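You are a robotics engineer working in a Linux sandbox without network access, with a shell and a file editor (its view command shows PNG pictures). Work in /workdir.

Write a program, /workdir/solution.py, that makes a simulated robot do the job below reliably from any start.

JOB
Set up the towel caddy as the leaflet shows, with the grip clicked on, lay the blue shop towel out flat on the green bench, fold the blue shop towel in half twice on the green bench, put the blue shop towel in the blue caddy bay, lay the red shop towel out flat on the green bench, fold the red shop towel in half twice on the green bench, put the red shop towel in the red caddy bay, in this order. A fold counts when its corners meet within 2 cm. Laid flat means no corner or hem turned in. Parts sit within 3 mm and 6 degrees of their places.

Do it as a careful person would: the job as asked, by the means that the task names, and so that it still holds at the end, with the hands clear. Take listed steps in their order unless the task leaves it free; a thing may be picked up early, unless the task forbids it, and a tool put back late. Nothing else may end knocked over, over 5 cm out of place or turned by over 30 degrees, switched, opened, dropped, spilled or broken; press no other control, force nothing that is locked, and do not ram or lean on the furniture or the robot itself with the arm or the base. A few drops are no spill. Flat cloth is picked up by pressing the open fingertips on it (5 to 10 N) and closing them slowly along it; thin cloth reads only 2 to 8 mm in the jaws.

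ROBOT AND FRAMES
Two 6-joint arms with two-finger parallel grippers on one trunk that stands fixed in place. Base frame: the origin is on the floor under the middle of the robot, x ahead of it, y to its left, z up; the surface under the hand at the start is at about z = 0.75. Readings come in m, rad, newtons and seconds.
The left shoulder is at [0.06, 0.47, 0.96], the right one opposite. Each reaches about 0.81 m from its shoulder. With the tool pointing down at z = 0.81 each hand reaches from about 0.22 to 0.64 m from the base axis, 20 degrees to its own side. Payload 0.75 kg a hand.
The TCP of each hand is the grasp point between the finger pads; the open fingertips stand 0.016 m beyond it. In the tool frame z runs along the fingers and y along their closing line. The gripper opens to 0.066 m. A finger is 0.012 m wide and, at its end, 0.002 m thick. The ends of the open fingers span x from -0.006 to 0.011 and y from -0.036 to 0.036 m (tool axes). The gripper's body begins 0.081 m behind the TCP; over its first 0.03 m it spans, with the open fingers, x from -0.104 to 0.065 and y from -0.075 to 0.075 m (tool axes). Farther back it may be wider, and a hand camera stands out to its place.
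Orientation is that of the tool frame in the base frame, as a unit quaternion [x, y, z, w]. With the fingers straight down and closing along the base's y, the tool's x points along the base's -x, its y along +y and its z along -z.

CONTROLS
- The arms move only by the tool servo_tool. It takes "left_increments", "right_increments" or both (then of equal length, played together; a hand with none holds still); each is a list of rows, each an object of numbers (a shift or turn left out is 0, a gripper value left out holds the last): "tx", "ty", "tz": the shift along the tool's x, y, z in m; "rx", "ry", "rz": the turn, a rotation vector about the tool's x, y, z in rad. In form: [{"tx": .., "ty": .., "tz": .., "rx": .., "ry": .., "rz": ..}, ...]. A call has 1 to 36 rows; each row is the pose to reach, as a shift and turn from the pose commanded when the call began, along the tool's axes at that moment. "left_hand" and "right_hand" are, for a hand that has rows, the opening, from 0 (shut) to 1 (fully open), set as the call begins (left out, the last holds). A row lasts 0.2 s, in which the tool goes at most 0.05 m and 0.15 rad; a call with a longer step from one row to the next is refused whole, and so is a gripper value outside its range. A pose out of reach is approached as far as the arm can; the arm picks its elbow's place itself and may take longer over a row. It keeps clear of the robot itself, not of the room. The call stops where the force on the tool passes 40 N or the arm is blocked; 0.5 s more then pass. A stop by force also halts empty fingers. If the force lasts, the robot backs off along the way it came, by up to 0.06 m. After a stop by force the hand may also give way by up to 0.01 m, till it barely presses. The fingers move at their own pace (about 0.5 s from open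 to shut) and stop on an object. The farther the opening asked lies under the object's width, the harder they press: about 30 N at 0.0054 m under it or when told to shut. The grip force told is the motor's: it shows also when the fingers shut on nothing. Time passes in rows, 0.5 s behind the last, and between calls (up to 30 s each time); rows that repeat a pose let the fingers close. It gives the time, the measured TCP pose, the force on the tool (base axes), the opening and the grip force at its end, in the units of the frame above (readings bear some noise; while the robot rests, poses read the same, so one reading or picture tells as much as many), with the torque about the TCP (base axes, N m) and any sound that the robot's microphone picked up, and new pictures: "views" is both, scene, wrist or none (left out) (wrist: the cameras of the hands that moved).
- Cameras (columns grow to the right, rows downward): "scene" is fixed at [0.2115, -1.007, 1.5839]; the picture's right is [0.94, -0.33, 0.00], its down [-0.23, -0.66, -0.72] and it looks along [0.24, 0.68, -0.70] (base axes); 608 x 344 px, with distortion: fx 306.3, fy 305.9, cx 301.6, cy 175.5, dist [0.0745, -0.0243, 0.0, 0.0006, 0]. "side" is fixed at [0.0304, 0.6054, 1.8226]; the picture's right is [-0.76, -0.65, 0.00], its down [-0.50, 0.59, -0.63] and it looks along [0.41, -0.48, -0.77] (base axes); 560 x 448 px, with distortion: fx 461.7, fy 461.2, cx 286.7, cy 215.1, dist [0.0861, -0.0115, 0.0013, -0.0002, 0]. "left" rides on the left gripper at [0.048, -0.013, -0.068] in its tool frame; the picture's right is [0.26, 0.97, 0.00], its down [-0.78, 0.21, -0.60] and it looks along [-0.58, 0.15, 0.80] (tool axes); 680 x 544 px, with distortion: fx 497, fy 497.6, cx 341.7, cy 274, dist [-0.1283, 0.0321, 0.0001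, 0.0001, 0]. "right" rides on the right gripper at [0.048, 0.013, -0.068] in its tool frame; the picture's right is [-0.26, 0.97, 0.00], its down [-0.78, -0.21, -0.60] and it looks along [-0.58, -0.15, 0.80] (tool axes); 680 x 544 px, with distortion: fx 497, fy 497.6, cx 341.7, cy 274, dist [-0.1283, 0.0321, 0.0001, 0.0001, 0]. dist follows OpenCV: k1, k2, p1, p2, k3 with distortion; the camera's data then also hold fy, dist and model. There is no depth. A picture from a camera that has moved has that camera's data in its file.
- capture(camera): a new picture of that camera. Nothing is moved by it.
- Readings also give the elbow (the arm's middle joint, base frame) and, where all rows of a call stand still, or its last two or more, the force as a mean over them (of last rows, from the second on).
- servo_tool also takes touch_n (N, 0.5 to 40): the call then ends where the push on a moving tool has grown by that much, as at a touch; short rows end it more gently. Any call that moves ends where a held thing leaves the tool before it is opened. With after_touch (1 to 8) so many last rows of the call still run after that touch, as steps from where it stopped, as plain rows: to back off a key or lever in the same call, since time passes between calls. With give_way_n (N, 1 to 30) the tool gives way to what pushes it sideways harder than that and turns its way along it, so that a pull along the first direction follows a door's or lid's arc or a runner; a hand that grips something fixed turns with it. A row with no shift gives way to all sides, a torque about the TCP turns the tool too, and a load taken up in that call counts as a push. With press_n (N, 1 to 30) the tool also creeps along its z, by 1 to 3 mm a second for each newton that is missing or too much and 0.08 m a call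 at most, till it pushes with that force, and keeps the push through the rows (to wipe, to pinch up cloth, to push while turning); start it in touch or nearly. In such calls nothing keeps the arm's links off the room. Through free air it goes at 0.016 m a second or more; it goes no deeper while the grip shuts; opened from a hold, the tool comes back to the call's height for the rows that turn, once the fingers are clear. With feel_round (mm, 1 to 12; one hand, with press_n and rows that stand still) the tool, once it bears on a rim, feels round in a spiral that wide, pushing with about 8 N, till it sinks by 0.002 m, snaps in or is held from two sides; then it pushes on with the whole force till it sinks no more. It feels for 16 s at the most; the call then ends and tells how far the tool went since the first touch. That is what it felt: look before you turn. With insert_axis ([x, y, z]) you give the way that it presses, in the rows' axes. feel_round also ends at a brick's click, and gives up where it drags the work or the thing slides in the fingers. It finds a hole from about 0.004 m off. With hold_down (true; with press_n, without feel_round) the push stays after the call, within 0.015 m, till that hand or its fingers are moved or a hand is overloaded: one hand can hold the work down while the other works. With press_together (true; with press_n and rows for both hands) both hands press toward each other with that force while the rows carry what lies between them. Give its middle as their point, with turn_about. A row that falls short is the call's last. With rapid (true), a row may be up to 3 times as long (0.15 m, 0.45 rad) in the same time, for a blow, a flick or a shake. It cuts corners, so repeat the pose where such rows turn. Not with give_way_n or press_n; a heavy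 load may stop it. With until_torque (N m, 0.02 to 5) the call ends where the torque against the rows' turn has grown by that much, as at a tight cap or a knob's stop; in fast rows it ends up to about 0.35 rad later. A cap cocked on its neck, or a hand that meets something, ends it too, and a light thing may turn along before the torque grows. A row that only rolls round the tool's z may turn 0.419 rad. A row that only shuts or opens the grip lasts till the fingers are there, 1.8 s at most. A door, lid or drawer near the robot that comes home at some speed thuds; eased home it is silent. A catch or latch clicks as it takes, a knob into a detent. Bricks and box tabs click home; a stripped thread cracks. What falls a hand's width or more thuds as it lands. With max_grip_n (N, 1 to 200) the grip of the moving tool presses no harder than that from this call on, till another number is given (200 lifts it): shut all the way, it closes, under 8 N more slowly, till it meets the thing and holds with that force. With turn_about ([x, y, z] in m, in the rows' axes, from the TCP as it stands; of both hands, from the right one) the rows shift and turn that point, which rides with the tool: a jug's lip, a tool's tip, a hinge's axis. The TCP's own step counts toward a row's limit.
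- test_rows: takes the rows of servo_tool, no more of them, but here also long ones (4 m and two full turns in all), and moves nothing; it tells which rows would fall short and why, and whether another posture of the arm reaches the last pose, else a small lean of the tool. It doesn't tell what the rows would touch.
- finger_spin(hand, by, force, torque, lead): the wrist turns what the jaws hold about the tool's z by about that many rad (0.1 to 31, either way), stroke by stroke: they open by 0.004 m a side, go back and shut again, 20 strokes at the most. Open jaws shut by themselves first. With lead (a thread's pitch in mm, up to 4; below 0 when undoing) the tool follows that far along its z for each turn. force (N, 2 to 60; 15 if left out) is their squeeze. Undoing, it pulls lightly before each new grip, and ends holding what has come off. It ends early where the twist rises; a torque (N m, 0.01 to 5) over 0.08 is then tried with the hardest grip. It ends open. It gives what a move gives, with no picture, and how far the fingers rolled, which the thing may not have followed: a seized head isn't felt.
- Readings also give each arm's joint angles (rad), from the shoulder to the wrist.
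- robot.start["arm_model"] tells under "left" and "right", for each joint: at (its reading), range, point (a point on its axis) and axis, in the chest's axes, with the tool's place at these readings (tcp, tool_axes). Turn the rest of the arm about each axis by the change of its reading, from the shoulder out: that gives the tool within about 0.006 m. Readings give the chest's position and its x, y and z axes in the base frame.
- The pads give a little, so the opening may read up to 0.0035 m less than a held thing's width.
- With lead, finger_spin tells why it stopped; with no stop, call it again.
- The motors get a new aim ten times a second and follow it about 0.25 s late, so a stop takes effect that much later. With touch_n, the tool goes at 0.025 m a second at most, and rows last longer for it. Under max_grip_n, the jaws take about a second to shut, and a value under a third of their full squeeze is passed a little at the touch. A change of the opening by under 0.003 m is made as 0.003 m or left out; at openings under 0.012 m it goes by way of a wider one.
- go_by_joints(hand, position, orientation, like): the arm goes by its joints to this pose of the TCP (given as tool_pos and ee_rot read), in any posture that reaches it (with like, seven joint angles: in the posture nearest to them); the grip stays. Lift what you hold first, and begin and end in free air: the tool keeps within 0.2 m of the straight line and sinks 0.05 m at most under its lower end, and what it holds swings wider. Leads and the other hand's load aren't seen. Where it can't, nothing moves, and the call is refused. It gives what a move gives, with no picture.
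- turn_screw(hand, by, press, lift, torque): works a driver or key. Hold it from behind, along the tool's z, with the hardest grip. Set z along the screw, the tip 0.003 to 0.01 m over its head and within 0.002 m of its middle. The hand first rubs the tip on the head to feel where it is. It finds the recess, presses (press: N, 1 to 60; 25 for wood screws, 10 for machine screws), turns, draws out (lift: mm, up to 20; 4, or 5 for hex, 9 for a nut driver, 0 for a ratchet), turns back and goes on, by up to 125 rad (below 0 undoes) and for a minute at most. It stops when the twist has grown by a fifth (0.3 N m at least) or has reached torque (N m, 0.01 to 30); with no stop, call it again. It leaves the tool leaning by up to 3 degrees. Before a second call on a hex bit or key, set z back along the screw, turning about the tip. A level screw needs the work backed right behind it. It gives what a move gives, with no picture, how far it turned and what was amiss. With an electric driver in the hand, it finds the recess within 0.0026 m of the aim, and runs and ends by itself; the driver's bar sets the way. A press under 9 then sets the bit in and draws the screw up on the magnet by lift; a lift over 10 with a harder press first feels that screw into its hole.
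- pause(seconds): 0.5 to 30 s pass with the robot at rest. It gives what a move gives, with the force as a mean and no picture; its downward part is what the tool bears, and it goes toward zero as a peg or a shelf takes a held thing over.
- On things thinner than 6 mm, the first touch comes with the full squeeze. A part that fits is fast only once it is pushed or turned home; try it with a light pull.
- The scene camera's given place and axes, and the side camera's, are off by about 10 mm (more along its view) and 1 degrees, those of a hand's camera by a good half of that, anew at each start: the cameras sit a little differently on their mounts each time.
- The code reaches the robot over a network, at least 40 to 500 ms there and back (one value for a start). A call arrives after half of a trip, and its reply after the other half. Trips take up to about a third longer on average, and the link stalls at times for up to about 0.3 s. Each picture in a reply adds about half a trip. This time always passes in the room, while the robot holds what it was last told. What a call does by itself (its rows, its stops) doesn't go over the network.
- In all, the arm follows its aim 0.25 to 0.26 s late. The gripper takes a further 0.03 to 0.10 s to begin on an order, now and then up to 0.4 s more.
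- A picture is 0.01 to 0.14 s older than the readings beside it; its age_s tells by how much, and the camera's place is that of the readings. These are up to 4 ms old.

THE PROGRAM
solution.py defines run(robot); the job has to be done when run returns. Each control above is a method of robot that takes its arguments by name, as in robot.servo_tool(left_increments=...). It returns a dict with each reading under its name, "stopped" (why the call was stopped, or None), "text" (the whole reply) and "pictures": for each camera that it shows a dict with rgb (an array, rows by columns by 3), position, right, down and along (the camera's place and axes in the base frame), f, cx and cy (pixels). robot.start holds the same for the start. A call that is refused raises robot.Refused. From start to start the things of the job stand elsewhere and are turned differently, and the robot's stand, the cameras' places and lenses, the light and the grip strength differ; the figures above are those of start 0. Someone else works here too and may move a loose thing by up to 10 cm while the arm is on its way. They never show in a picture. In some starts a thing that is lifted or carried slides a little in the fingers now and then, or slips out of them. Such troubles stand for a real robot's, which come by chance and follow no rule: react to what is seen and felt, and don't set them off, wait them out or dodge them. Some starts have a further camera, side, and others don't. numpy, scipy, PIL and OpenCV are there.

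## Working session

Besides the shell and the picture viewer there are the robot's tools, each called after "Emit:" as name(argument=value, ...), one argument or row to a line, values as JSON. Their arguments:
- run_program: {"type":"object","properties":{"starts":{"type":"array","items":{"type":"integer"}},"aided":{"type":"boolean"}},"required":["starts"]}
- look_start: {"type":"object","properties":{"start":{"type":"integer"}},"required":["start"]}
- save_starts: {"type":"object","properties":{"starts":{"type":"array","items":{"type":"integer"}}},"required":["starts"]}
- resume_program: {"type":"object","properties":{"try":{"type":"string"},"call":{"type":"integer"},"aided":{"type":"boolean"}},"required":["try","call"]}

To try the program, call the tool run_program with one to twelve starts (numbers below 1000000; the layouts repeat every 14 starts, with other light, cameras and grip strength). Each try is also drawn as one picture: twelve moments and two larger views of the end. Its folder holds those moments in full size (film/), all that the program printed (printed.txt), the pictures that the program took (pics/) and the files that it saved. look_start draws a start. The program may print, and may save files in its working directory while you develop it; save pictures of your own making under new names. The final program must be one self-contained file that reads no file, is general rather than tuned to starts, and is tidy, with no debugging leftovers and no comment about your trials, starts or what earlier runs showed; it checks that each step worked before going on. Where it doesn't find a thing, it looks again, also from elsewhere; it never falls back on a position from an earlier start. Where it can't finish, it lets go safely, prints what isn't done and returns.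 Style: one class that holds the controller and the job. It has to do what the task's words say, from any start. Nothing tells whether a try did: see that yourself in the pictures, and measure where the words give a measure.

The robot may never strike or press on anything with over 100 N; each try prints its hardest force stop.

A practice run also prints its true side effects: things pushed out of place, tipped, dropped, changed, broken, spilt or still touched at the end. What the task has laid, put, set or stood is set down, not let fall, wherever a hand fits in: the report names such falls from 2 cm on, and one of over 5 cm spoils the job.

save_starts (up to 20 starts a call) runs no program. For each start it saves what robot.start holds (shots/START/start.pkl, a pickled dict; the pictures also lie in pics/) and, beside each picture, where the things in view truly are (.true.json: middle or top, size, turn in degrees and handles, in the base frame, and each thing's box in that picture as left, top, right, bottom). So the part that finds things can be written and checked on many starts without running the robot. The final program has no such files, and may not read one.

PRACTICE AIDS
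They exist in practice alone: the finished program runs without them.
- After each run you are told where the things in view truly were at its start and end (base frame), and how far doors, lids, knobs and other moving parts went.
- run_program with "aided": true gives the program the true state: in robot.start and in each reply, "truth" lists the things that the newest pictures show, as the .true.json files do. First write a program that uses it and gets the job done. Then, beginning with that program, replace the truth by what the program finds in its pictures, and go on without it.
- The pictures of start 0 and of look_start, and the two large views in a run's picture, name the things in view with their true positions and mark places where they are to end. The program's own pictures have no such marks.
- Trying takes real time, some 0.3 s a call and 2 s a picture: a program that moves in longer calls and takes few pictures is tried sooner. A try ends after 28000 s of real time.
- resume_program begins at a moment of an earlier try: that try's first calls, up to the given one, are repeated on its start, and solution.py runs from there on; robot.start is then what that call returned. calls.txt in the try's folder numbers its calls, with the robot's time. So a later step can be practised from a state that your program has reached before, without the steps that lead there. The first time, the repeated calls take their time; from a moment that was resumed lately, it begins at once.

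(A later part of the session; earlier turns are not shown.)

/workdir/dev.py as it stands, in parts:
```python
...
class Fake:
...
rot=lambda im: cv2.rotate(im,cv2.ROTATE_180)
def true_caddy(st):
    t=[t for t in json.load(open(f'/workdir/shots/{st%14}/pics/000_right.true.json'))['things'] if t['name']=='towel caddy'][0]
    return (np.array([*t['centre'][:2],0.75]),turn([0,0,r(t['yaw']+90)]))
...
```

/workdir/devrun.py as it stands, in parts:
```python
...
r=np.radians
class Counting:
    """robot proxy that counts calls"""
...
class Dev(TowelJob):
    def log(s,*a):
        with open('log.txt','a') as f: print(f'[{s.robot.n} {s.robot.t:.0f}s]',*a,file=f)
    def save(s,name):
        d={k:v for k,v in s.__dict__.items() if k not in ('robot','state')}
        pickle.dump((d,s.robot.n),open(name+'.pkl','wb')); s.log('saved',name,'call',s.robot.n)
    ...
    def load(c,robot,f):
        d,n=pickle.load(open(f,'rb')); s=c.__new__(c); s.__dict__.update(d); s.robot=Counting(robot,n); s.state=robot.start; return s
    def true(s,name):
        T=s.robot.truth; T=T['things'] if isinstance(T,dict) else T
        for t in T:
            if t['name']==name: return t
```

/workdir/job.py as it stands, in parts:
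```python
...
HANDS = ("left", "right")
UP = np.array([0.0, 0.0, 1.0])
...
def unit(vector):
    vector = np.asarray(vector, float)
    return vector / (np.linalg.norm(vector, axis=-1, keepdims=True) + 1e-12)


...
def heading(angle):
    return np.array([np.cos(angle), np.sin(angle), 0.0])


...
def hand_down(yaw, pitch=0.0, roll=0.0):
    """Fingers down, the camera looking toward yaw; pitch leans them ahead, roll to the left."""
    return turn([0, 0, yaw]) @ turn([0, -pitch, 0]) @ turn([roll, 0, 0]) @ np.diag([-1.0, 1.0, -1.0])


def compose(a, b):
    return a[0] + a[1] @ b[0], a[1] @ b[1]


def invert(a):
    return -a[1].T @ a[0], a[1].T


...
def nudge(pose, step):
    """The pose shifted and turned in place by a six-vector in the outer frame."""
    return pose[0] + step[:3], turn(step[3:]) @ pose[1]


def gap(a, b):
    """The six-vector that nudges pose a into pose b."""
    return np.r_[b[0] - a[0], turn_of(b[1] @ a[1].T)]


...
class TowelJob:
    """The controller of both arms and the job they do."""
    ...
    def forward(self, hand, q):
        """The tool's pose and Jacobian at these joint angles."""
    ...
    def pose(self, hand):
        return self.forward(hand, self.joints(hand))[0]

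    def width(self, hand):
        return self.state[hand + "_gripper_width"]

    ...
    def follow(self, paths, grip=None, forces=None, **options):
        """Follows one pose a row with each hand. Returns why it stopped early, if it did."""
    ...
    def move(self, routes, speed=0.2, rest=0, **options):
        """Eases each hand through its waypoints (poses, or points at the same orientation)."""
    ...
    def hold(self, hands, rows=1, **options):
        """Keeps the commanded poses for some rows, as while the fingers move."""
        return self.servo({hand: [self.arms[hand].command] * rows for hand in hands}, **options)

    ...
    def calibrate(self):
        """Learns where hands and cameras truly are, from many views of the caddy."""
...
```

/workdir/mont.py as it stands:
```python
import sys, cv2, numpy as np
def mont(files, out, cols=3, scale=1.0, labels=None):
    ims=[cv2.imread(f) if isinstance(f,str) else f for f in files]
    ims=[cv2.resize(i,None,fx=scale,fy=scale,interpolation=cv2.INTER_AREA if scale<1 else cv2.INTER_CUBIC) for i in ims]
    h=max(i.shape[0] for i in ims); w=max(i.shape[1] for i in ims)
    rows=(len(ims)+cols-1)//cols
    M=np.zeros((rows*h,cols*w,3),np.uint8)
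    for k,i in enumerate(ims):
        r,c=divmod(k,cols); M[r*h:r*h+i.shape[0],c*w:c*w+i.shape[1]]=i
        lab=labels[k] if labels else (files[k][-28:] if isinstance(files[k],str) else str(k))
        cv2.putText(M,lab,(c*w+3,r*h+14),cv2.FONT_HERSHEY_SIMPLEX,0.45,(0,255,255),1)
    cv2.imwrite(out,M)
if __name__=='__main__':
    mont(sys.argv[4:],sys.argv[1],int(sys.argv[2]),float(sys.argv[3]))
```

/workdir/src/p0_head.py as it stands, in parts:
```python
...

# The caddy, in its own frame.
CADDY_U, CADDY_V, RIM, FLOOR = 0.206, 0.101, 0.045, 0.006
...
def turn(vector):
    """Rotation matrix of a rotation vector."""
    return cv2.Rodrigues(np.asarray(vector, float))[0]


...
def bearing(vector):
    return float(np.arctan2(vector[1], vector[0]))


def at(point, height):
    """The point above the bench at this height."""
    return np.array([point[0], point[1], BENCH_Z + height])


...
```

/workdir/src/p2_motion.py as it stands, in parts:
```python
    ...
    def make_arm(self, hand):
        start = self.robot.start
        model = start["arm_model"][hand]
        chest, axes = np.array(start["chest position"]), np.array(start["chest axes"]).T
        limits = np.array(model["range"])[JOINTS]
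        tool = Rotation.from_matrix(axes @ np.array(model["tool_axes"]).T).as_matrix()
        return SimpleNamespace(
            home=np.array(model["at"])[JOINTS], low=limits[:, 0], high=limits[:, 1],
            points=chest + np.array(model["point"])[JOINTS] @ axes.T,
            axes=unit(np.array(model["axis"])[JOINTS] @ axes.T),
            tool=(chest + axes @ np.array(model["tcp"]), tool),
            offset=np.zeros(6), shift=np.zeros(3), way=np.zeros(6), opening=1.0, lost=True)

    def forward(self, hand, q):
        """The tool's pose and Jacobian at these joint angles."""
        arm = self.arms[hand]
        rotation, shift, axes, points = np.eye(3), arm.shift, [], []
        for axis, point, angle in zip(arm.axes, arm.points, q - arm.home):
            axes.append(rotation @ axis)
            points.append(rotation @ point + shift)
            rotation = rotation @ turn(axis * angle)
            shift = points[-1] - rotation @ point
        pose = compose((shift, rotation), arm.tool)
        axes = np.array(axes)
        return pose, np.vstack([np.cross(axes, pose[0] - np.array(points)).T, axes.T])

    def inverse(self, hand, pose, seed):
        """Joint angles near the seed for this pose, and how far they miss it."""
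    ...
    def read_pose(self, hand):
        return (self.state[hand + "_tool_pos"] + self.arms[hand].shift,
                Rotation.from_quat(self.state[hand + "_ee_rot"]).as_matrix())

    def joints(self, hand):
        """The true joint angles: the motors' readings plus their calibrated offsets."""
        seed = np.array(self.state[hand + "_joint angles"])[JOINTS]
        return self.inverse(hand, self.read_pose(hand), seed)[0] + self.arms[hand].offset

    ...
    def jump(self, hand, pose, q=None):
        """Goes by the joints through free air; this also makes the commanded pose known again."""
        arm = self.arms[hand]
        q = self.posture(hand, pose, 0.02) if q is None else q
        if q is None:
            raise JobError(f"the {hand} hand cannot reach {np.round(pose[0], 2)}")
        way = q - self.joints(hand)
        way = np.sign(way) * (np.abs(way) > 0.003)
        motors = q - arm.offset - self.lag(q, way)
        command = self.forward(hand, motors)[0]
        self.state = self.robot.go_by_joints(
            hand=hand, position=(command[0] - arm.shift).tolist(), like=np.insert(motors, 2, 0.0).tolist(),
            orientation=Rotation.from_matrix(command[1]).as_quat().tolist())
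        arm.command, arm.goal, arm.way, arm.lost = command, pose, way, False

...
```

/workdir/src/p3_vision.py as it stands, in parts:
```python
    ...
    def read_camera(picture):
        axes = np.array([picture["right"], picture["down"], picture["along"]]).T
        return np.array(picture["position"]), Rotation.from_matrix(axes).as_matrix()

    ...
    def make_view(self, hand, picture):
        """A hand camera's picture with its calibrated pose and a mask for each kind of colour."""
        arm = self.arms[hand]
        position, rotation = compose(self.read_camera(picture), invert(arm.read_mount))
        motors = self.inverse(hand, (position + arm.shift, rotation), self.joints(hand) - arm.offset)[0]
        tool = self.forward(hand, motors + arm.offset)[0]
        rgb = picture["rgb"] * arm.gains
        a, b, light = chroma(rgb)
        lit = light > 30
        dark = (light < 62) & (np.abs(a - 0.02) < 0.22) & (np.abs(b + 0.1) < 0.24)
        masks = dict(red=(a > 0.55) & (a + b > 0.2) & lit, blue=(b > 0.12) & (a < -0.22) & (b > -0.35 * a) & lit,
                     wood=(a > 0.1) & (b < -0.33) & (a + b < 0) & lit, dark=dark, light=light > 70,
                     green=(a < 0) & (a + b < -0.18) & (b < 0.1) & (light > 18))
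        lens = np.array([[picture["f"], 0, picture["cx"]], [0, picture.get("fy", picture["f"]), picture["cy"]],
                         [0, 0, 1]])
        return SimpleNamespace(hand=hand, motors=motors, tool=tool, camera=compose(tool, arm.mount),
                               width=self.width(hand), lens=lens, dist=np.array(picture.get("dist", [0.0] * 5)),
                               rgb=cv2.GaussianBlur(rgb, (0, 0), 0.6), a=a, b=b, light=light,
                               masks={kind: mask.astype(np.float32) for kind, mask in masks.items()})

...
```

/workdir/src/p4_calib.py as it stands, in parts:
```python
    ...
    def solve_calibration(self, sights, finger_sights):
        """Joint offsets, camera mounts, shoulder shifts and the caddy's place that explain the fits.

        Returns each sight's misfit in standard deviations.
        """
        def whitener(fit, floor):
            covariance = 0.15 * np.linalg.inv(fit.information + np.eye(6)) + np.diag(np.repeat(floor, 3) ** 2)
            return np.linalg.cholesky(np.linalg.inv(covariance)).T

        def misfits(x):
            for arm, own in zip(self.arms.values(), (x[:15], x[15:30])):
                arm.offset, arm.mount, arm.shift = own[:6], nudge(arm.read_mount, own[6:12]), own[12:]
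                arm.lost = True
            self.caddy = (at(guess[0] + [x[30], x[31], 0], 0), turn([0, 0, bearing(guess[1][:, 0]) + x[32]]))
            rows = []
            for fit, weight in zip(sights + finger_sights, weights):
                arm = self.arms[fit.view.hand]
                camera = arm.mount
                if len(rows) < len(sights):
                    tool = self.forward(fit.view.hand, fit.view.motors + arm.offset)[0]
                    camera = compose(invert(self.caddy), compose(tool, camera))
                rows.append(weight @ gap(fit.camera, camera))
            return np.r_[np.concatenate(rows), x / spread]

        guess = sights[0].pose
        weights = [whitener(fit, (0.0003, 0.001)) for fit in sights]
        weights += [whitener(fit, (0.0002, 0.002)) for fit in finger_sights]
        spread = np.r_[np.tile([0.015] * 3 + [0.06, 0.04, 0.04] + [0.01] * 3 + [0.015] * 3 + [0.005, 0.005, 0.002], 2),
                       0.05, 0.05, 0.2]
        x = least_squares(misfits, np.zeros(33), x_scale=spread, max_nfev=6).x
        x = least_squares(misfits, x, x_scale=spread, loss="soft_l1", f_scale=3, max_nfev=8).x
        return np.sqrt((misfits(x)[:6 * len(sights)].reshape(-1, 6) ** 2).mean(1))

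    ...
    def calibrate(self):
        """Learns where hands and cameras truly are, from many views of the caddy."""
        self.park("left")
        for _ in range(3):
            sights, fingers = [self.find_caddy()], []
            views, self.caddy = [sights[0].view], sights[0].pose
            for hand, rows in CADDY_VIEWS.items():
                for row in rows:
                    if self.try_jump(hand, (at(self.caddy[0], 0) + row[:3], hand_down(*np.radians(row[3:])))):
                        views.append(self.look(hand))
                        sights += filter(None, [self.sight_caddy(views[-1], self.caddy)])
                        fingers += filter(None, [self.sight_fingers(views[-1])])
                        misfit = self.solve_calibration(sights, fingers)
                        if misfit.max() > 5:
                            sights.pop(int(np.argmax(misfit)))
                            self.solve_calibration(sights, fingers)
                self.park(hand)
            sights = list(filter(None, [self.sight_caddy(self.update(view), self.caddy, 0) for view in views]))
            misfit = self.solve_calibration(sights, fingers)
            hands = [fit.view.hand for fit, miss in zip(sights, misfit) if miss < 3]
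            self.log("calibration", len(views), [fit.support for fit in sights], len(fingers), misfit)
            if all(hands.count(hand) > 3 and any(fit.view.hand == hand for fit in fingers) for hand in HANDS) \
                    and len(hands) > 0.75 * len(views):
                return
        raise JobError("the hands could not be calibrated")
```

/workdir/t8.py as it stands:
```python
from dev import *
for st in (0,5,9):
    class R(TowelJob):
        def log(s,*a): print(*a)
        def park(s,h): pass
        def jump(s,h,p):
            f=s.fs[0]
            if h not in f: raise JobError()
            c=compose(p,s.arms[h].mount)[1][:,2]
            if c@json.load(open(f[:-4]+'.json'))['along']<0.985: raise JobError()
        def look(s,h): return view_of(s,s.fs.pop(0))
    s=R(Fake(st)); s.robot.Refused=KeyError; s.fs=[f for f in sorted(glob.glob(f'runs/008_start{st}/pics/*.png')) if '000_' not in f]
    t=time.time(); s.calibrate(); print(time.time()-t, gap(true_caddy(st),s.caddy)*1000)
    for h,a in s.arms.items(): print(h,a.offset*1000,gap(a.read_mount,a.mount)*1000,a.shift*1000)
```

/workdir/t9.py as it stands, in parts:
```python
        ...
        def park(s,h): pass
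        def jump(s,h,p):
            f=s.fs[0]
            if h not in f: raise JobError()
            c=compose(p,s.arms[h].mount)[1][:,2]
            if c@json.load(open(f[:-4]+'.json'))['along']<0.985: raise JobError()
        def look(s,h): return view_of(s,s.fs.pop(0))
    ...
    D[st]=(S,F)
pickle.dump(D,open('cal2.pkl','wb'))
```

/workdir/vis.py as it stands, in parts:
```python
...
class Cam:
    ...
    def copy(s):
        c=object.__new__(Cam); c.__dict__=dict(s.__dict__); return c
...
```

```bash
cd /workdir && cat > t11.py <<'EOF'
from dev import *
D=pickle.load(open('cal2.pkl','rb')); out=pickle.load(open('cal.pkl','rb'))
sets=[]
for st,(S,F) in D.items():
    if st in out: S=S+out[st][0]
    sets.append((st,S,F))
for st in (3,7): sets.append((st,out[st][0],[]))
def wh(f,fl): return np.linalg.cholesky(np.linalg.inv(0.15*np.linalg.inv(f.information+np.eye(6))+np.diag(np.repeat(fl,3)**2))).T
def grav(s,h,q):
    T,J=s.forward(h,q); com=T[1]@[0.01,0,-0.11]
    Jv=J[:3]+np.cross(J[3:].T,com).T
    return Jv.T@[0,0,-9.81*0.7]
for st,S,F in sets:
    s=TowelJob(Fake(st)); T=true_caddy(st)
    for h in HANDS:
        Fh=[f for f in S if f.view.hand==h]; W=[wh(f,(.0003,.001)) for f in Fh]; tau=[grav(s,h,f.view.motors) for f in Fh]
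        for name,sp in (('none',[1e-6]*12),('comp',[1e-6,.01,.01,.05,.05,.05]+[1e-6]*6),('lash',[1e-6]*6+[1e-6,1e-6,1e-6,.02,.02,.02]),('both',[1e-6,.01,.01,.05,.05,.05]+[1e-6,1e-6,1e-6,.02,.02,.02])):
            spread=np.r_[[.015,.015,.015,.06,.04,.04],[.01]*3,[.015]*3,[.01,.01,.003,1e-6,1e-6,.02],sp]
            def res(x):
                m=nudge(s.arms[h].read_mount,x[6:12]); c=invert(nudge(T,x[12:18]))
                return np.r_[np.concatenate([w@gap(f.camera,compose(c,compose(s.forward(h,f.view.motors+x[:6]+x[18:24]*t+x[24:30]*np.tanh(t/0.03))[0],m))) for f,w,t in zip(Fh,W,tau)]),x/spread]
            x=np.zeros(30)
            for it in range(5):
                r0=res(x); J=np.array([res(x+1e-3*spread*a)-r0 for a in np.eye(30)]).T/1e-3; w=1/np.sqrt(1+(r0/3)**2); x=x-spread*np.linalg.lstsq(J*w[:,None],r0*w,rcond=None)[0]
            print(st,h[0],len(Fh),name,f'{np.mean(np.sqrt((res(x)[:-30].reshape(-1,6)**2).mean(1))):.2f}',x[:6]*1000,x[19:24]*1000,x[27:]*1000)
EOF
time python3 t11.py
```

```text
0 l 39 none 1.12 [-3.4 -4.4 -2.7 14.3 17.6 11.8] [-0.  0. -0.  0.  0.] [-0.  0.  0.]
0 l 39 comp 1.03 [-3.5  0.8 -7.4 14.3 18.  11.1] [-0.7  1.1 -5.  -2.4 27.9] [0. 0. 0.]
0 l 39 lash 1.09 [-3.5 -4.1 -2.6 14.5 17.2 11.3] [-0.  0. -0. -0. -0.] [-0.8  0.2  0.9]
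0 l 39 both 1.03 [-3.6  0.5 -7.9 14.4 17.8 10.9] [-0.7  1.4 -5.8 -3.6  0.6] [0.3 0.6 1.3]
0 r 67 none 1.53 [ -6.7  -3.5   6.2  28.9  -5.4 -41.8] [ 0. -0. -0. -0.  0.] [-0. -0.  0.]
0 r 67 comp 1.31 [ -6.9  -2.6   9.   29.4  -4.5 -42.4] [ -0.2  -1.8 -13.8  -3.5  45.7] [-0.  0.  0.]
0 r 67 lash 1.43 [ -6.8  -3.1   6.   29.1  -5.4 -41.9] [ 0. -0. -0. -0.  0.] [-1.4 -0.6  1.6]
0 r 67 both 1.31 [ -6.9  -2.9   9.9  29.3  -4.1 -42.5] [ -0.1  -2.3 -13.5  -5.4  36.5] [-0.2  0.9  0.4]
5 l 15 none 0.91 [ 1.3 -1.7 -4.6 -3.3 26.6 -8.4] [-0. -0. -0. -0.  0.] [-0. -0.  0.]
5 l 15 comp 0.83 [ 1.   3.1 -5.2 -3.1 28.  -9.2] [-0.8 -0.6 -3.3 -6.2 17.7] [ 0.  0. -0.]
5 l 15 lash 0.90 [ 1.3 -1.4 -4.6 -3.3 27.1 -8.6] [-0. -0. -0. -0.  0.] [-0.4 -0.7  0.6]
5 l 15 both 0.77 [  0.3   2.9  -8.6  -2.3  24.1 -10.4] [ -0.9   1.2  -6.4 -15.5  11.3] [1.6 6.1 0.3]
5 r 25 none 1.67 [-9.  -0.4  1.8 38.  14.9 -8.3] [-0.  0.  0. -0. -0.] [ 0. -0. -0.]
5 r 25 comp 1.45 [-9.  -0.7 -6.2 37.7 13.2 -8.6] [  0.2   4.6   8.5  -5.4 -47.2] [ 0. -0. -0.]
5 r 25 lash 1.43 [-9.2 -1.6  3.6 38.3 12.6 -9. ] [-0.  0.  0.  0.  0.] [ 1.4 -2.1 -1.5]
5 r 25 both 1.30 [-9.4 -0.  -3.5 37.8 12.  -9.4] [-0.2  3.5  9.1  5.6  7.1] [-0.1 -3.9 -2.1]
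9 l 17 none 1.77 [  2.2   8.2   0.6 -38.2  26.2  12.9] [-0.  0. -0. -0. -0.] [-0.  0. -0.]
9 l 17 comp 1.64 [  2.1  14.2  -7.1 -38.3  27.1  12.7] [-1.3  2.3 -3.  -4.8 -8.8] [ 0.  0. -0.]
9 l 17 lash 1.72 [  2.3   8.4  -0.2 -38.5  26.3  12.9] [-0.  0. -0. -0.  0.] [-1.   0.3 -0.3]
9 l 17 both 1.63 [  2.1  14.5  -8.1 -38.4  27.   12.7] [-1.2  2.6 -4.5 -6.3  4.6] [ 0.6  0.5 -0.7]
9 r 27 none 1.21 [  3.6  -2.3   5.4 -20.5 -44.4  10.1] [-0. -0.  0. -0. -0.] [ 0. -0. -0.]
9 r 27 comp 1.17 [  3.7   0.2   6.3 -20.8 -44.3  10.2] [ -0.9  -0.8  -0.4  -0.9 -30.1] [ 0. -0. -0.]
9 r 27 lash 1.18 [  3.7  -2.6   5.3 -20.7 -44.2  10.4] [-0.  0.  0.  0. -0.] [ 0.1 -0.1 -1.3]
9 r 27 both 1.16 [  3.6   1.1   6.3 -20.7 -45.   10. ] [ -1.2  -0.8  -0.4   3.5 -24.2] [ 0.1 -1.9 -0.2]
3 l 24 none 1.05 [ 18.5   5.3   0.3 -75.2  -2.9 -15.4] [0. 0. 0. 0. 0.] [0. 0. 0.]
3 l 24 comp 1.03 [ 18.5   4.4  -3.3 -75.   -3.9 -15.5] [ 0.1  2.   3.9 -0.2 -0.7] [-0.  0. -0.]
3 l 24 lash 1.04 [ 18.4   5.3   0.5 -75.2  -3.4 -15.5] [0. 0. 0. 0. 0.] [0.5 0.1 0.1]
3 l 24 both 1.03 [ 18.5   4.5  -3.4 -75.1  -3.9 -15.5] [ 0.1  2.   4.1 -0.5 18.5] [-0.   0.  -0.9]
3 r 39 none 0.72 [  0.1  -0.8   2.3 -10.5 -22.5  31. ] [ 0. -0. -0. -0. -0.] [-0. -0. -0.]
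3 r 39 comp 0.70 [  0.1  -1.6   3.8 -10.5 -21.2  31.1] [ 0.2 -1.3 -6.7 -1.9  3. ] [-0. -0.  0.]
3 r 39 lash 0.70 [  0.1  -0.7   1.7 -10.6 -21.9  31.1] [ 0. -0. -0. -0.  0.] [-0.7 -0.3  0.2]
3 r 39 both 0.69 [  0.1  -1.5   3.7 -10.6 -21.2  31.1] [ 0.2 -1.3 -3.9 -1.7  1.3] [-0.5 -0.1  0.2]
7 l 24 none 1.81 [ -5.5  -2.4   2.   24.2   4.6 -25.5] [ 0.  0. -0.  0.  0.] [-0. -0.  0.]
7 l 24 comp 1.74 [ -5.5  -4.2  -8.7  24.5   3.4 -26.2] [ 0.4  5.9 -3.4 -4.6 27.8] [ 0. -0. -0.]
7 l 24 lash 1.79 [ -5.4  -1.7   2.1  24.1   4.6 -25.7] [ 0.  0. -0.  0.  0.] [-0.4 -0.7  0.7]
7 l 24 both 1.73 [ -5.3  -2.6  -9.3  24.6   2.8 -26.1] [ 0.2  5.9 -7.   0.8 52.8] [ 0.9 -1.8 -1.2]
7 r 38 none 0.86 [ 12.2   0.9  -8.2 -82.7 -10.3 -41.4] [-0. -0.  0. -0.  0.] [0. 0. 0.]
7 r 38 comp 0.84 [ 12.1   3.6  -7.2 -82.7 -10.9 -41.4] [-0.6 -1.2 -1.2 -4.  11.1] [-0.  0.  0.]
7 r 38 lash 0.86 [ 12.2   0.8  -8.  -82.6 -10.1 -41.4] [-0. -0.  0. -0.  0.] [0.2 0.5 0.1]
7 r 38 both 0.83 [ 12.1   3.9  -7.3 -82.7 -10.1 -41.4] [-0.7 -1.1 -0.5 -4.9  1.8] [-0.1  1.2  0.3]
real	0m26.755s
user	0m28.955s
sys	0m0.052s
```

```bash
cd /workdir && cat > t11.py <<'EOF'
from dev import *
D=pickle.load(open('cal2.pkl','rb')); out=pickle.load(open('cal.pkl','rb'))
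sets=[]
for st,(S,F) in D.items():
    if st in out: S=S+out[st][0]
    sets.append((st,S,F))
for st in (3,7): sets.append((st,out[st][0],[]))
def wh(f,fl): return np.linalg.cholesky(np.linalg.inv(0.15*np.linalg.inv(f.information+np.eye(6))+np.diag(np.repeat(fl,3)**2))).T
for st,S,F in sets:
    s=TowelJob(Fake(st)); T=true_caddy(st)
    for h in HANDS:
        arm=s.arms[h]; P0=arm.points.copy(); A0=arm.axes.copy(); Tl=arm.tool
        Fh=[f for f in S if f.view.hand==h]; W=[wh(f,(.0003,.001)) for f in Fh]; o=[]
        for name,n,sg in (('none',0,0),('tilt',2,.01),('gain',6,.02),('sin',12,.02),('pts',18,.003),('axes',18,.01)):
            spread=np.r_[[.015,.015,.015,.06,.04,.04],[.01]*3,[.015]*3,[.01,.01,.003,.02],[sg]*n]
            def res(x):
                e=x[16:]; m=nudge(arm.read_mount,x[6:12]); c=invert(nudge(T,np.r_[x[12:15],e if name=='tilt' else [0,0],x[15]]))
                arm.points=P0+(e.reshape(6,3) if name=='pts' else 0); arm.axes=unit(A0+(e.reshape(6,3) if name=='axes' else 0))
                dq=lambda q: e*(q-arm.home) if name=='gain' else e[:6]*np.sin(q)+e[6:]*np.cos(q) if name=='sin' else 0
                return np.r_[np.concatenate([w@gap(f.camera,compose(c,compose(s.forward(h,f.view.motors+x[:6]+dq(f.view.motors))[0],m))) for f,w in zip(Fh,W)]),x/spread]
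            N=len(spread); x=np.zeros(N)
            for it in range(4):
                r0=res(x); J=np.array([res(x+1e-3*spread*a)-r0 for a in np.eye(N)]).T/1e-3; w=1/np.sqrt(1+(r0/3)**2); x=x-spread*np.linalg.lstsq(J*w[:,None],r0*w,rcond=None)[0]
            o.append(f'{name} {np.median(np.sqrt((res(x)[:-N].reshape(-1,6)**2).mean(1))):.2f}'+(str(x[16:]*1000) if name in('tilt','gain') else ''))
        print(st,h[0],len(Fh),*o)
EOF
time python3 t11.py
```

```text
0 l 39 none 0.84 tilt 0.81[5.  0.6] gain 0.74[-2.9 -2.9 -2.1  1.1 -2.4 -1. ] sin 0.70 pts 0.68 axes 0.73
0 r 67 none 1.13 tilt 0.80[-2.  14.2] gain 1.10[ 0.7  0.6 -0.   7.2  0.3  0.2] sin 1.09 pts 1.16 axes 0.74
5 l 15 none 0.88 tilt 0.84[ 4.5 -5.2] gain 0.51[-16.8  -6.9  -4.7   0.9  -2.   -1.9] sin 0.48 pts 0.45 axes 0.49
5 r 25 none 1.42 tilt 0.98[-1.9 -7.5] gain 1.09[-0.  -4.8 -6.5 -3.8 -0.4 -0.3] sin 1.13 pts 1.03 axes 0.83
9 l 17 none 1.44 tilt 1.38[-0.3  5.1] gain 1.36[-7.  -9.9 -7.7  1.7  4.2 -1.1] sin 1.33 pts 0.99 axes 1.26
9 r 27 none 1.25 tilt 1.20[ 2.8 -1.1] gain 1.09[ 2.4  1.   1.4  0.4  0.4 -0.2] sin 1.10 pts 0.95 axes 0.89
3 l 24 none 0.91 tilt 0.78[-8.  -0.4] gain 0.84[-5.  -2.3 -2.5 -1.6 -0.8 -0.1] sin 0.81 pts 0.85 axes 0.69
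3 r 39 none 0.66 tilt 0.55[-0.9 10.2] gain 0.61[-1.   0.1 -0.3  3.6  0.5 -0.1] sin 0.61 pts 0.60 axes 0.50
7 l 24 none 1.36 tilt 1.33[-0.5  4.6] gain 1.44[-4.  -3.1 -4.   0.1 -2.9 -0.4] sin 1.42 pts 1.37 axes 1.24
7 r 38 none 0.84 tilt 0.77[3.5 1.6] gain 0.82[-0.6 -1.6 -0.7 -0.2  1.1  0.1] sin 0.83 pts 0.76 axes 0.63
real	0m27.090s
user	0m28.833s
sys	0m0.079s
```

```bash
cd /workdir && python3 - <<'EOF'
s=open('t11.py').read()
a=s.index("        for name,n,sg")
s=s[:a]+'''        Q=np.array([f.view.motors for f in Fh]); way=np.sign(np.diff(Q,axis=0,prepend=Q[:1]))
        for name,n,sg in (('tilt',0,0),('foc',1,.02),('pp',2,.02),('way',6,.005),('pts',18,.003),('axes',18,.01),('gain',6,.01)):
            spread=np.r_[[.015,.015,.015,.06,.04,.04],[.01]*3,[.015]*3,[.01,.01,.003,.015,.015,.02],[sg]*n]
            def res(x):
                e=x[18:]; m=nudge(arm.read_mount,x[6:12]); c=invert(nudge(T,x[12:18]))
                arm.points=P0+(e.reshape(6,3) if name=='pts' else 0); arm.axes=unit(A0+(e.reshape(6,3) if name=='axes' else 0))
                R=[]
                for f,w,wy in zip(Fh,W,way):
                    q=f.view.motors; dq=e*(q-arm.home) if name=='gain' else e*wy if name=='way' else 0
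                    cam=compose(c,compose(s.forward(h,q+x[:6]+dq)[0],m))
                    if name=='foc': cam=(cam[0]+cam[1][:,2]*e[0]*(-cam[0]@cam[1][:,2]),cam[1])
                    R.append(w@gap(f.camera,cam))
                return np.r_[np.concatenate(R),x/spread]
            if name=='pp': continue
            N=len(spread); x=np.zeros(N)
            for it in range(4):
                r0=res(x); J=np.array([res(x+1e-3*spread*a)-r0 for a in np.eye(N)]).T/1e-3; w=1/np.sqrt(1+(r0/3)**2); x=x-spread*np.linalg.lstsq(J*w[:,None],r0*w,rcond=None)[0]
            o.append(f'{name} {np.median(np.sqrt((res(x)[:-N].reshape(-1,6)**2).mean(1))):.2f}'+(str(x[18:]*1000) if name in('foc','way') else ''))
        print(st,h[0],len(Fh),*o)
'''
open('t11.py','w').write(s)
EOF
python3 t11.py
```

```text
0 l 39 tilt 0.81 foc 0.77[4.3] way 0.76[-0.1 -0.1 -0.2 -0.1 -0.3 -0. ] pts 0.65 axes 0.73 gain 0.68
0 r 67 tilt 0.80 foc 0.79[0.3] way 0.76[-0.  -0.2 -0.1 -0.   0.2 -0.3] pts 0.76 axes 0.74 gain 0.72
5 l 15 tilt 0.84 foc 0.75[6.5] way 0.73[ 1.3 -0.1 -1.   0.  -2.   0.9] pts 0.44 axes 0.42 gain 0.39
5 r 25 tilt 0.98 foc 1.00[3.8] way 0.81[-0.  -1.2 -0.8  0.  -0.1 -0.4] pts 0.83 axes 0.84 gain 0.89
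9 l 17 tilt 1.38 foc 1.43[7.3] way 1.32[-0.3 -0.2 -0.2  0.7  1.6 -0.7] pts 0.95 axes 1.26 gain 1.37
9 r 27 tilt 1.20 foc 1.15[3.] way 1.19[ 0.1 -0.2 -0.6  0.1 -0.7  0.3] pts 0.88 axes 0.92 gain 1.07
3 l 24 tilt 0.78 foc 0.74[3.4] way 0.73[-0.2 -0.3 -0.3 -0.   0.1 -0.1] pts 0.69 axes 0.69 gain 0.74
3 r 39 tilt 0.55 foc 0.54[0.9] way 0.55[ 0.1 -0.2 -0.2  0.1 -0.  -0.1] pts 0.51 axes 0.52 gain 0.54
7 l 24 tilt 1.33 foc 1.32[6.2] way 1.29[-0.4 -0.5 -0.5  0.4 -0.2 -0.4] pts 1.30 axes 1.25 gain 1.42
7 r 38 tilt 0.77 foc 0.78[1.4] way 0.75[ 0.  -0.3 -0.3 -0.2  0.2  0.1] pts 0.67 axes 0.62 gain 0.76
```

```bash
cd /workdir && python3 - <<'EOF'
p='src/p2_motion.py'; s=open(p).read()
s=s.replace("offset=np.zeros(6), shift=np.zeros(3), way","offset=np.zeros(6), base=(np.zeros(3), np.eye(3)), way")
s=s.replace("rotation, shift, axes, points = np.eye(3), arm.shift, [], []","(shift, rotation), axes, points = arm.base, [], []")
s=s.replace("""        return (self.state[hand + "_tool_pos"] + self.arms[hand].shift,
                Rotation.from_quat(self.state[hand + "_ee_rot"]).as_matrix())
""","""        rotation = Rotation.from_quat(self.state[hand + "_ee_rot"]).as_matrix()
        return compose(self.arms[hand].base, (np.array(self.state[hand + "_tool_pos"]), rotation))
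""")
s=s.replace("""        self.state = self.robot.go_by_joints(
            hand=hand, position=(command[0] - arm.shift).tolist(), like=np.insert(motors, 2, 0.0).tolist(),
            orientation=Rotation.from_matrix(command[1]).as_quat().tolist())
""","""        position, rotation = compose(invert(arm.base), command)
        self.state = self.robot.go_by_joints(
            hand=hand, position=position.tolist(), orientation=Rotation.from_matrix(rotation).as_quat().tolist(),
            like=np.insert(motors, 2, 0.0).tolist())
""")
open(p,'w').write(s)
p='src/p3_vision.py'; s=open(p).read()
s=s.replace("""        position, rotation = compose(self.read_camera(picture), invert(arm.read_mount))
        motors = self.inverse(hand, (position + arm.shift, rotation), self.joints(hand) - arm.offset)[0]
""","""        tool = compose(arm.base, compose(self.read_camera(picture), invert(arm.read_mount)))
        motors = self.inverse(hand, tool, self.joints(hand) - arm.offset)[0]
""")
open(p,'w').write(s)
p='src/p4_calib.py'; s=open(p).read()
s=s.replace("""            for arm, own in zip(self.arms.values(), (x[:15], x[15:30])):
                arm.offset, arm.mount, arm.shift = own[:6], nudge(arm.read_mount, own[6:12]), own[12:]
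                arm.lost = True
            self.caddy = (at(guess[0] + [x[30], x[31], 0], 0), turn([0, 0, bearing(guess[1][:, 0]) + x[32]]))
""","""            for arm, own in zip(self.arms.values(), (x[:17], x[17:34])):
                tilt = turn([own[15], own[16], 0])
                arm.offset, arm.mount, arm.lost = own[:6], nudge(arm.read_mount, own[6:12]), True
                arm.base = (own[12:15] + arm.points[1] - tilt @ arm.points[1], tilt)
            self.caddy = (at(guess[0][:2] + x[34:36], 0), turn([0, 0, bearing(guess[1][:, 0]) + x[36]]))
""")
s=s.replace("""        spread = np.r_[np.tile([0.015] * 3 + [0.06, 0.04, 0.04] + [0.01] * 3 + [0.015] * 3 + [0.005, 0.005, 0.002], 2),
                       0.05, 0.05, 0.2]
        x = least_squares(misfits, np.zeros(33), x_scale=spread, max_nfev=6).x
""","""        spread = np.r_[np.tile(CALIBRATION_SPREAD, 2), 0.05, 0.05, 0.2]
        x = least_squares(misfits, np.zeros(37), x_scale=spread, max_nfev=6).x
""")
s=s.replace("camera mounts, shoulder shifts and","camera mounts, shoulder poses and")
s=s.replace("if miss < 3]","if miss < 3.5]")
open(p,'w').write(s)
p='src/p0_head.py'; s=open(p).read()
s=s.replace('''# The caddy, in its own frame.''','''# How far the joints' zeros, the camera's place and turn and the shoulder's place and tilt may be off.
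CALIBRATION_SPREAD = [0.015] * 3 + [0.06, 0.04, 0.04] + [0.01] * 3 + [0.015] * 3 + [0.005, 0.005, 0.002] + [0.006] * 2

# The caddy, in its own frame.''')
open(p,'w').write(s)
EOF
python3 build.py; sed -i 's/a.shift\*1000/gap((a.points[1],np.eye(3)),compose(a.base,(a.points[1],np.eye(3))))*1000/' t8.py; python3 t8.py
cat >> devrun.py <<'EOF'
import traceback
def guarded(f):
    def run(robot):
        try: f(robot)
        except Exception:
            open('log.txt','a').write(traceback.format_exc()); print('FAILED see log')
    return run
EOF
```

```text
calibration 15 [292, 155, 160, 202, 160, 139, 172, 214, 225, 95, 187, 274, 253, 175] 12 [0.7 2.1 1.3 0.8 1.  1.  1.6 1.  1.2 1.7 1.  1.3 1.6 0.4]
12.371530532836914 [ 0.4 -0.1  0.   0.   0.   3.9]
left [-7.4  9.6 -7.6 12.5 17.8 -2.1] [ -0.3  -2.5   5.6   7.2 -11.7 -10.8] [ -0.5   1.3  -3.6 -11.2   0.    0. ]
right [-11.8  12.7   5.2  30.7  -6.8 -50.5] [-11.3   1.1  14.8  -3.4   1.6   0.6] [  0.5  -1.3   1.1   2.1 -14.4   0. ]
calibration 15 [292, 162, 177, 207, 159, 155, 197, 190, 216, 103, 195, 253, 229, 168] 10 [1.6 0.9 1.4 2.1 1.2 0.6 1.3 0.7 1.2 0.8 1.  0.6 1.2 0.8]
11.497642278671265 [-2.6  0.9  0.   0.   0.   9.3]
left [ -1.1   1.9  -5.3  -4.5  25.2 -14.7] [ 1.  -0.2  1.6 -7.3 -3.4 -0.5] [-1.4 -0.2 -2.2 -3.7  4.   0. ]
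right [-13.6  -6.9   2.   35.   15.4 -17.7] [-5.9 -3.8  2.8 -2.  -0.5  5.7] [1.4 0.2 1.  2.3 7.8 0. ]
calibration 15 [296, 127, 171, 177, 186, 166, 192, 186, 252, 74, 197, 260, 216, 152] 13 [0.6 1.1 2.  1.6 1.3 1.2 1.1 1.7 1.3 0.8 1.2 1.  1.6 1.6]
12.137979745864868 [5.  1.9 0.  0.  0.  6.9]
left [ -2.9  14.6  -1.9 -37.9  26.5   1.5] [ -9.7  -0.1   9.2  -5.4   6.  -11.4] [ 1.7 -1.6  1.3 -3.7 -1.6  0. ]
right [ 11.4  -2.9   5.9 -20.  -45.    8.1] [ 8.2 -1.2 -0.7  6.5  6.   3.5] [-1.7  1.6  0.7 -1.6  0.3  0. ]
```

```bash
cd /workdir && cat > solution.py <<'EOF'
import sys; sys.path.insert(0,'/workdir')
from devrun import *
@guarded
def run(robot):
    s=Dev(Counting(robot))
    s.calibrate()
    s.log(s.caddy[0],np.degrees(bearing(s.caddy[1][:,0]))-90)
    s.jump('right',(np.array([.3,-.3,1.0]),hand_down(0)))
    s.jump('left',(np.array([.3,.22,.98]),hand_down(0,r(-25)))); s.look('left')
    s.jump('left',(np.array([.48,.25,.98]),hand_down(0,r(-25)))); s.look('left')
    s.park('left'); s.save('cal')
EOF
```

```text
(no output)
```

Emit:
run_program(
  starts=[0],
  aided=true,
)

```text
start 0: the program ran to its end; ended at 73 s after 39 calls; force stops 0; side effects: none; picture: runs/009_start0/film.png
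truly, at the start (base frame, m): towel caddy middle [0.417, -0.388, 0.772], turned -86.0 degrees; caddy divider middle [0.607, -0.374, 0.792], turned -86.0 degrees; blue name clip middle [0.28, -0.398, 0.776], turned -86.0 degrees; red name clip middle [0.375, -0.391, 0.776], turned -86.0 degrees; divider grip middle [0.467, -0.384, 0.769], turned -86.0 degrees; blue shop towel middle [0.297, 0.231, 0.768], its own corners [[0.32, 0.31, 0.751], [0.263, 0.245, 0.751], [0.245, 0.111, 0.751], [0.38, 0.222, 0.751]], 24% lying open; green bench top [0.52, -0.05, 0.75], turned -90.0 degrees; blue caddy bay top [0.318, -0.395, 0.756], turned -86.0 degrees; red shop towel middle [0.499, 0.257, 0.767], its own corners [[0.396, 0.22, 0.752], [0.456, 0.223, 0.751], [0.594, 0.3, 0.751], [0.478, 0.359, 0.751]], 28% lying open; red caddy bay top [0.511, -0.381, 0.756], turned -86.0 degrees
truly, at the end (base frame, m): towel caddy middle [0.417, -0.388, 0.772], turned -86.0 degrees; caddy divider middle [0.607, -0.374, 0.792], turned -86.0 degrees; blue name clip middle [0.28, -0.398, 0.776], turned -86.0 degrees; red name clip middle [0.375, -0.391, 0.776], turned -86.0 degrees; divider grip middle [0.467, -0.384, 0.769], turned -86.0 degrees; blue shop towel middle [0.297, 0.231, 0.768], its own corners [[0.32, 0.31, 0.751], [0.263, 0.245, 0.751], [0.245, 0.111, 0.751], [0.38, 0.222, 0.751]], 24% lying open; green bench top [0.52, -0.05, 0.75], turned -90.0 degrees; blue caddy bay top [0.318, -0.395, 0.756], turned -86.0 degrees; red shop towel middle [0.499, 0.257, 0.767], its own corners [[0.396, 0.22, 0.752], [0.456, 0.223, 0.751], [0.594, 0.3, 0.751], [0.478, 0.359, 0.751]], 28% lying open; red caddy bay top [0.511, -0.381, 0.756], turned -86.0 degrees
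```

```bash
cd /workdir && cat runs/009*/log.txt; tail -2 runs/009_start0/calls.txt; python3 -c "
from dev import *
fs=sorted(glob.glob('runs/009_start0/pics/*left.png'))[-2:]
mont([rot(cv2.imread(f)) for f in fs],'v/a.png',2,1)"
```

```text
[33 62s] calibration 15 [291, 156, 164, 160, 138, 146, 180, 186, 225, 90, 197, 268, 251, 158] 13 [0.6383 2.1148 1.1434 1.0328 0.7262 1.1088 1.3431 1.0643 0.967  1.101  1.1436 1.1317 1.6911 0.6317]
[33 62s] [ 0.4171 -0.3876  0.75  ] -85.73370743209861
[39 72s] saved cal call 39
38 69.7 s capture
39 72.5 s go_by_joints
```

View /workdir/v/a.png

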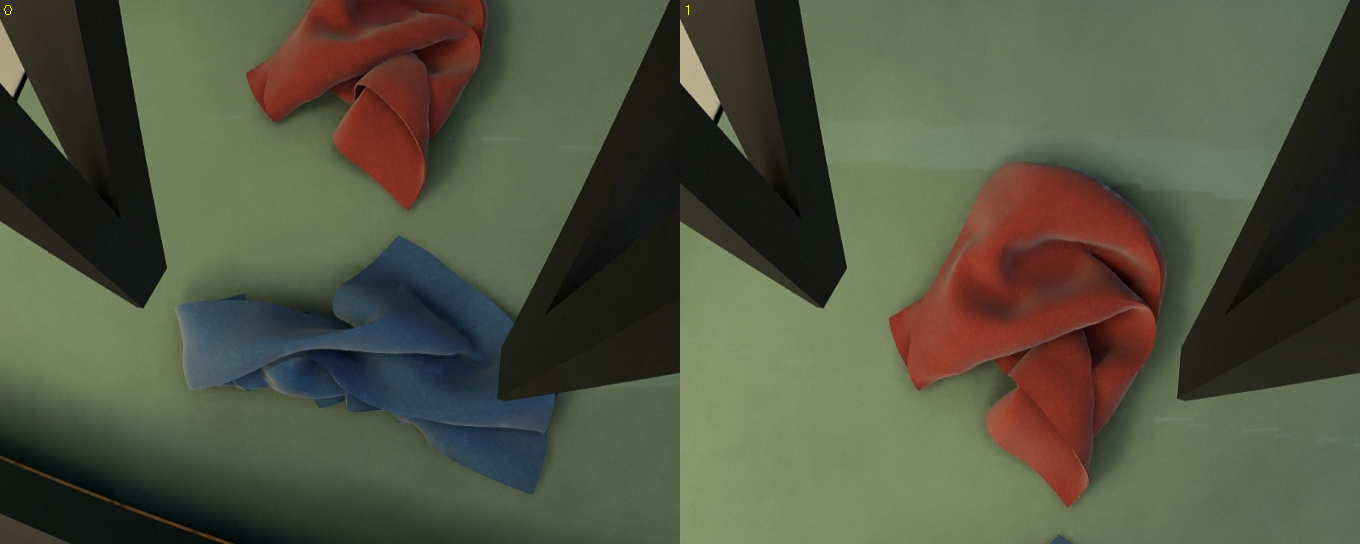

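```bash
cd /workdir && cat >> devrun.py <<'EOF'
def tw(s,c='blue',cam='side'):
    o=s.robot.capture(camera=cam); t=s.true(c+' shop towel')
    s.log(c,t and (t['own_corners'],t['lies_open'],t['top_z'])); return t
def tip_pose(point,R,h=0.0):
    return (at(point,h)-R@[0.0039,0,0.0155],R)
def pinch(s,grips,opening=0.5,force=7,**kw):
    s.move({h:(p[0]+0.03*UP,p[1]) for h,p in grips.items()},grip={h:opening for h in grips})
    paths={h:[(p[0]+z*UP,p[1]) for z in (0.018,0.008,0.002,0,0,0,0)] for h,p in grips.items()}
    s.follow(paths,forces={h:np.outer([0,0,0,.4,.8,1,1],-force*UP) for h in grips})
    for h in grips: s.log(h,'pressed',gap(grips[h],s.pose(h))*1000,s.state[h+'_contact_force'])
    s.hold(list(grips),1,grip={h:0 for h in grips},**kw)
    for h in grips: s.log(h,'shut',gap(grips[h],s.pose(h))*1000,s.width(h),s.state[h+'_gripper_force'])
EOF
cat > solution.py <<'EOF'
import sys; sys.path.insert(0,'/workdir')
from devrun import *
@guarded
def run(robot):
    s=Dev.load(robot,'/workdir/runs/009_start0/cal.pkl')
    s.jump('right',(np.array([.33,-.2,0.97]),hand_down(r(80),r(20))))
    c=np.array([.38,.222,0]); d=heading(r(180))
    R=hand_down(r(0)); P=tip_pose(c+0.025*d,R)
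    s.jump('left',(P[0]+.12*UP,R))
    pinch(s,{'left':P},0.5,max_grip_n=30); s.look('left'); tw(s)
    s.move({'left':P[0]+.05*UP}); s.look('left'); tw(s); s.log(s.width('left'))
    s.move({'left':[P[0]+[-.03,0,.2],(np.array([.36,.15,1.2]),hand_down(r(-45),r(45)))]},rest=3); s.look('left'); s.look('right'); tw(s); s.log(s.width('left'),s.pose('left')[0])
    s.robot.capture(camera='scene'); s.save('a')
EOF
```

```text
(no output)
```

Emit:
resume_program(
  try="009_start0",
  call=39,
  aided=true,
)

```text
start 0: the program ran to its end; ended at 93 s after 15 calls; force stops 0; side effects: blue towel is still touched; picture: runs/010_start0/film.png
truly, at the start (base frame, m): towel caddy middle [0.417, -0.388, 0.772], turned -86.0 degrees; caddy divider middle [0.607, -0.374, 0.792], turned -86.0 degrees; blue name clip middle [0.28, -0.398, 0.776], turned -86.0 degrees; red name clip middle [0.375, -0.391, 0.776], turned -86.0 degrees; divider grip middle [0.467, -0.384, 0.769], turned -86.0 degrees; blue shop towel middle [0.297, 0.231, 0.768], its own corners [[0.32, 0.31, 0.751], [0.263, 0.245, 0.751], [0.245, 0.111, 0.751], [0.38, 0.222, 0.751]], 24% lying open; green bench top [0.52, -0.05, 0.75], turned -90.0 degrees; blue caddy bay top [0.318, -0.395, 0.756], turned -86.0 degrees; red shop towel middle [0.499, 0.257, 0.767], its own corners [[0.396, 0.22, 0.752], [0.456, 0.223, 0.751], [0.594, 0.3, 0.751], [0.478, 0.359, 0.751]], 28% lying open; red caddy bay top [0.511, -0.381, 0.756], turned -86.0 degrees
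truly, at the end (base frame, m): towel caddy middle [0.417, -0.388, 0.772], turned -86.0 degrees; caddy divider middle [0.607, -0.374, 0.792], turned -86.0 degrees; blue name clip middle [0.28, -0.398, 0.776], turned -86.0 degrees; red name clip middle [0.375, -0.391, 0.776], turned -86.0 degrees; divider grip middle [0.467, -0.384, 0.769], turned -86.0 degrees; blue shop towel middle [0.37, 0.138, 1.014], its own corners [[0.372, 0.068, 0.969], [0.397, 0.162, 0.839], [0.32, 0.158, 0.963], [0.376, 0.141, 1.211]], 14% lying open; green bench top [0.52, -0.05, 0.75], turned -90.0 degrees; blue caddy bay top [0.318, -0.395, 0.756], turned -86.0 degrees; red shop towel middle [0.499, 0.257, 0.767], its own corners [[0.396, 0.22, 0.752], [0.456, 0.223, 0.751], [0.594, 0.3, 0.751], [0.478, 0.359, 0.751]], 28% lying open; red caddy bay top [0.511, -0.381, 0.756], turned -86.0 degrees
```

```bash
cd /workdir && cat runs/010*/log.txt; cat runs/010_start0/calls.txt | tail -16 | tr '\n' ';'; cat > sh.py <<'EOF'
import sys,glob,cv2,os
from mont import mont
# usage: sh.py run cols scale [pattern or slice]
d=glob.glob(f'/workdir/runs/{sys.argv[1]}*')[0]; fs=[f for f in sorted(glob.glob(d+'/pics/*.png'))]
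fs=[f for f in fs if not os.path.basename(f).startswith('000_')]
if len(sys.argv)>4:
    a=sys.argv[4]
    fs=eval('fs['+a+']') if ':' in a else [fs[int(i)] for i in a.split(',')] if a[0] in '-0123456789' else [f for f in fs if a in os.path.basename(f)]
ims=[cv2.imread(f) for f in fs]; ims=[cv2.rotate(i,cv2.ROTATE_180) if ('left' in f or 'right' in f) else i for i,f in zip(ims,fs)]
ims=[cv2.resize(i,(680,int(680*i.shape[0]/i.shape[1]))) for i in ims]; ims=[cv2.copyMakeBorder(i,0,max(0,544-i.shape[0]),0,0,0) for i in ims]
mont(ims,'/workdir/v/a.png',int(sys.argv[2]),float(sys.argv[3]),[os.path.basename(f)[:-4] for f in fs]); print(len(fs))
EOF
python3 sh.py 010 4 0.55
```

```text
[43 80s] left pressed [-1.1022  0.7298 -0.7108  1.0588  5.1775 -1.3265] [-2.1, 2.0, 21.6]
[44 83s] left shut [-0.6911  0.5388 -0.7267 -2.874   1.1481  2.721 ] 0.002 29.9
[46 83s] blue ([[0.32, 0.31, 0.751], [0.263, 0.245, 0.751], [0.245, 0.112, 0.751], [0.378, 0.225, 0.761]], 0.27, 0.805)
[49 85s] blue ([[0.32, 0.31, 0.751], [0.263, 0.245, 0.751], [0.245, 0.112, 0.751], [0.379, 0.225, 0.813]], 0.27, 0.82)
[49 85s] 0.0019
[53 90s] blue ([[0.375, 0.069, 0.968], [0.397, 0.169, 0.839], [0.319, 0.158, 0.963], [0.376, 0.141, 1.21]], 0.14, 1.21)
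[53 90s] 0.0016 [0.3597 0.1514 1.2008]
[54 90s] saved a call 54
39 72.5 s go_by_joints;40 74.7 s go_by_joints;41 76.5 s go_by_joints;42 78.2 s servo_tool;43 80.5 s servo_tool;44 82.7 s servo_tool;45 83.0 s capture;46 83.6 s capture;47 85.2 s servo_tool;48 85.5 s capture;49 86.0 s capture;50 90.4 s servo_tool;51 90.7 s capture;52 91.2 s capture;53 91.8 s capture;54 92.3 s capture;8
```

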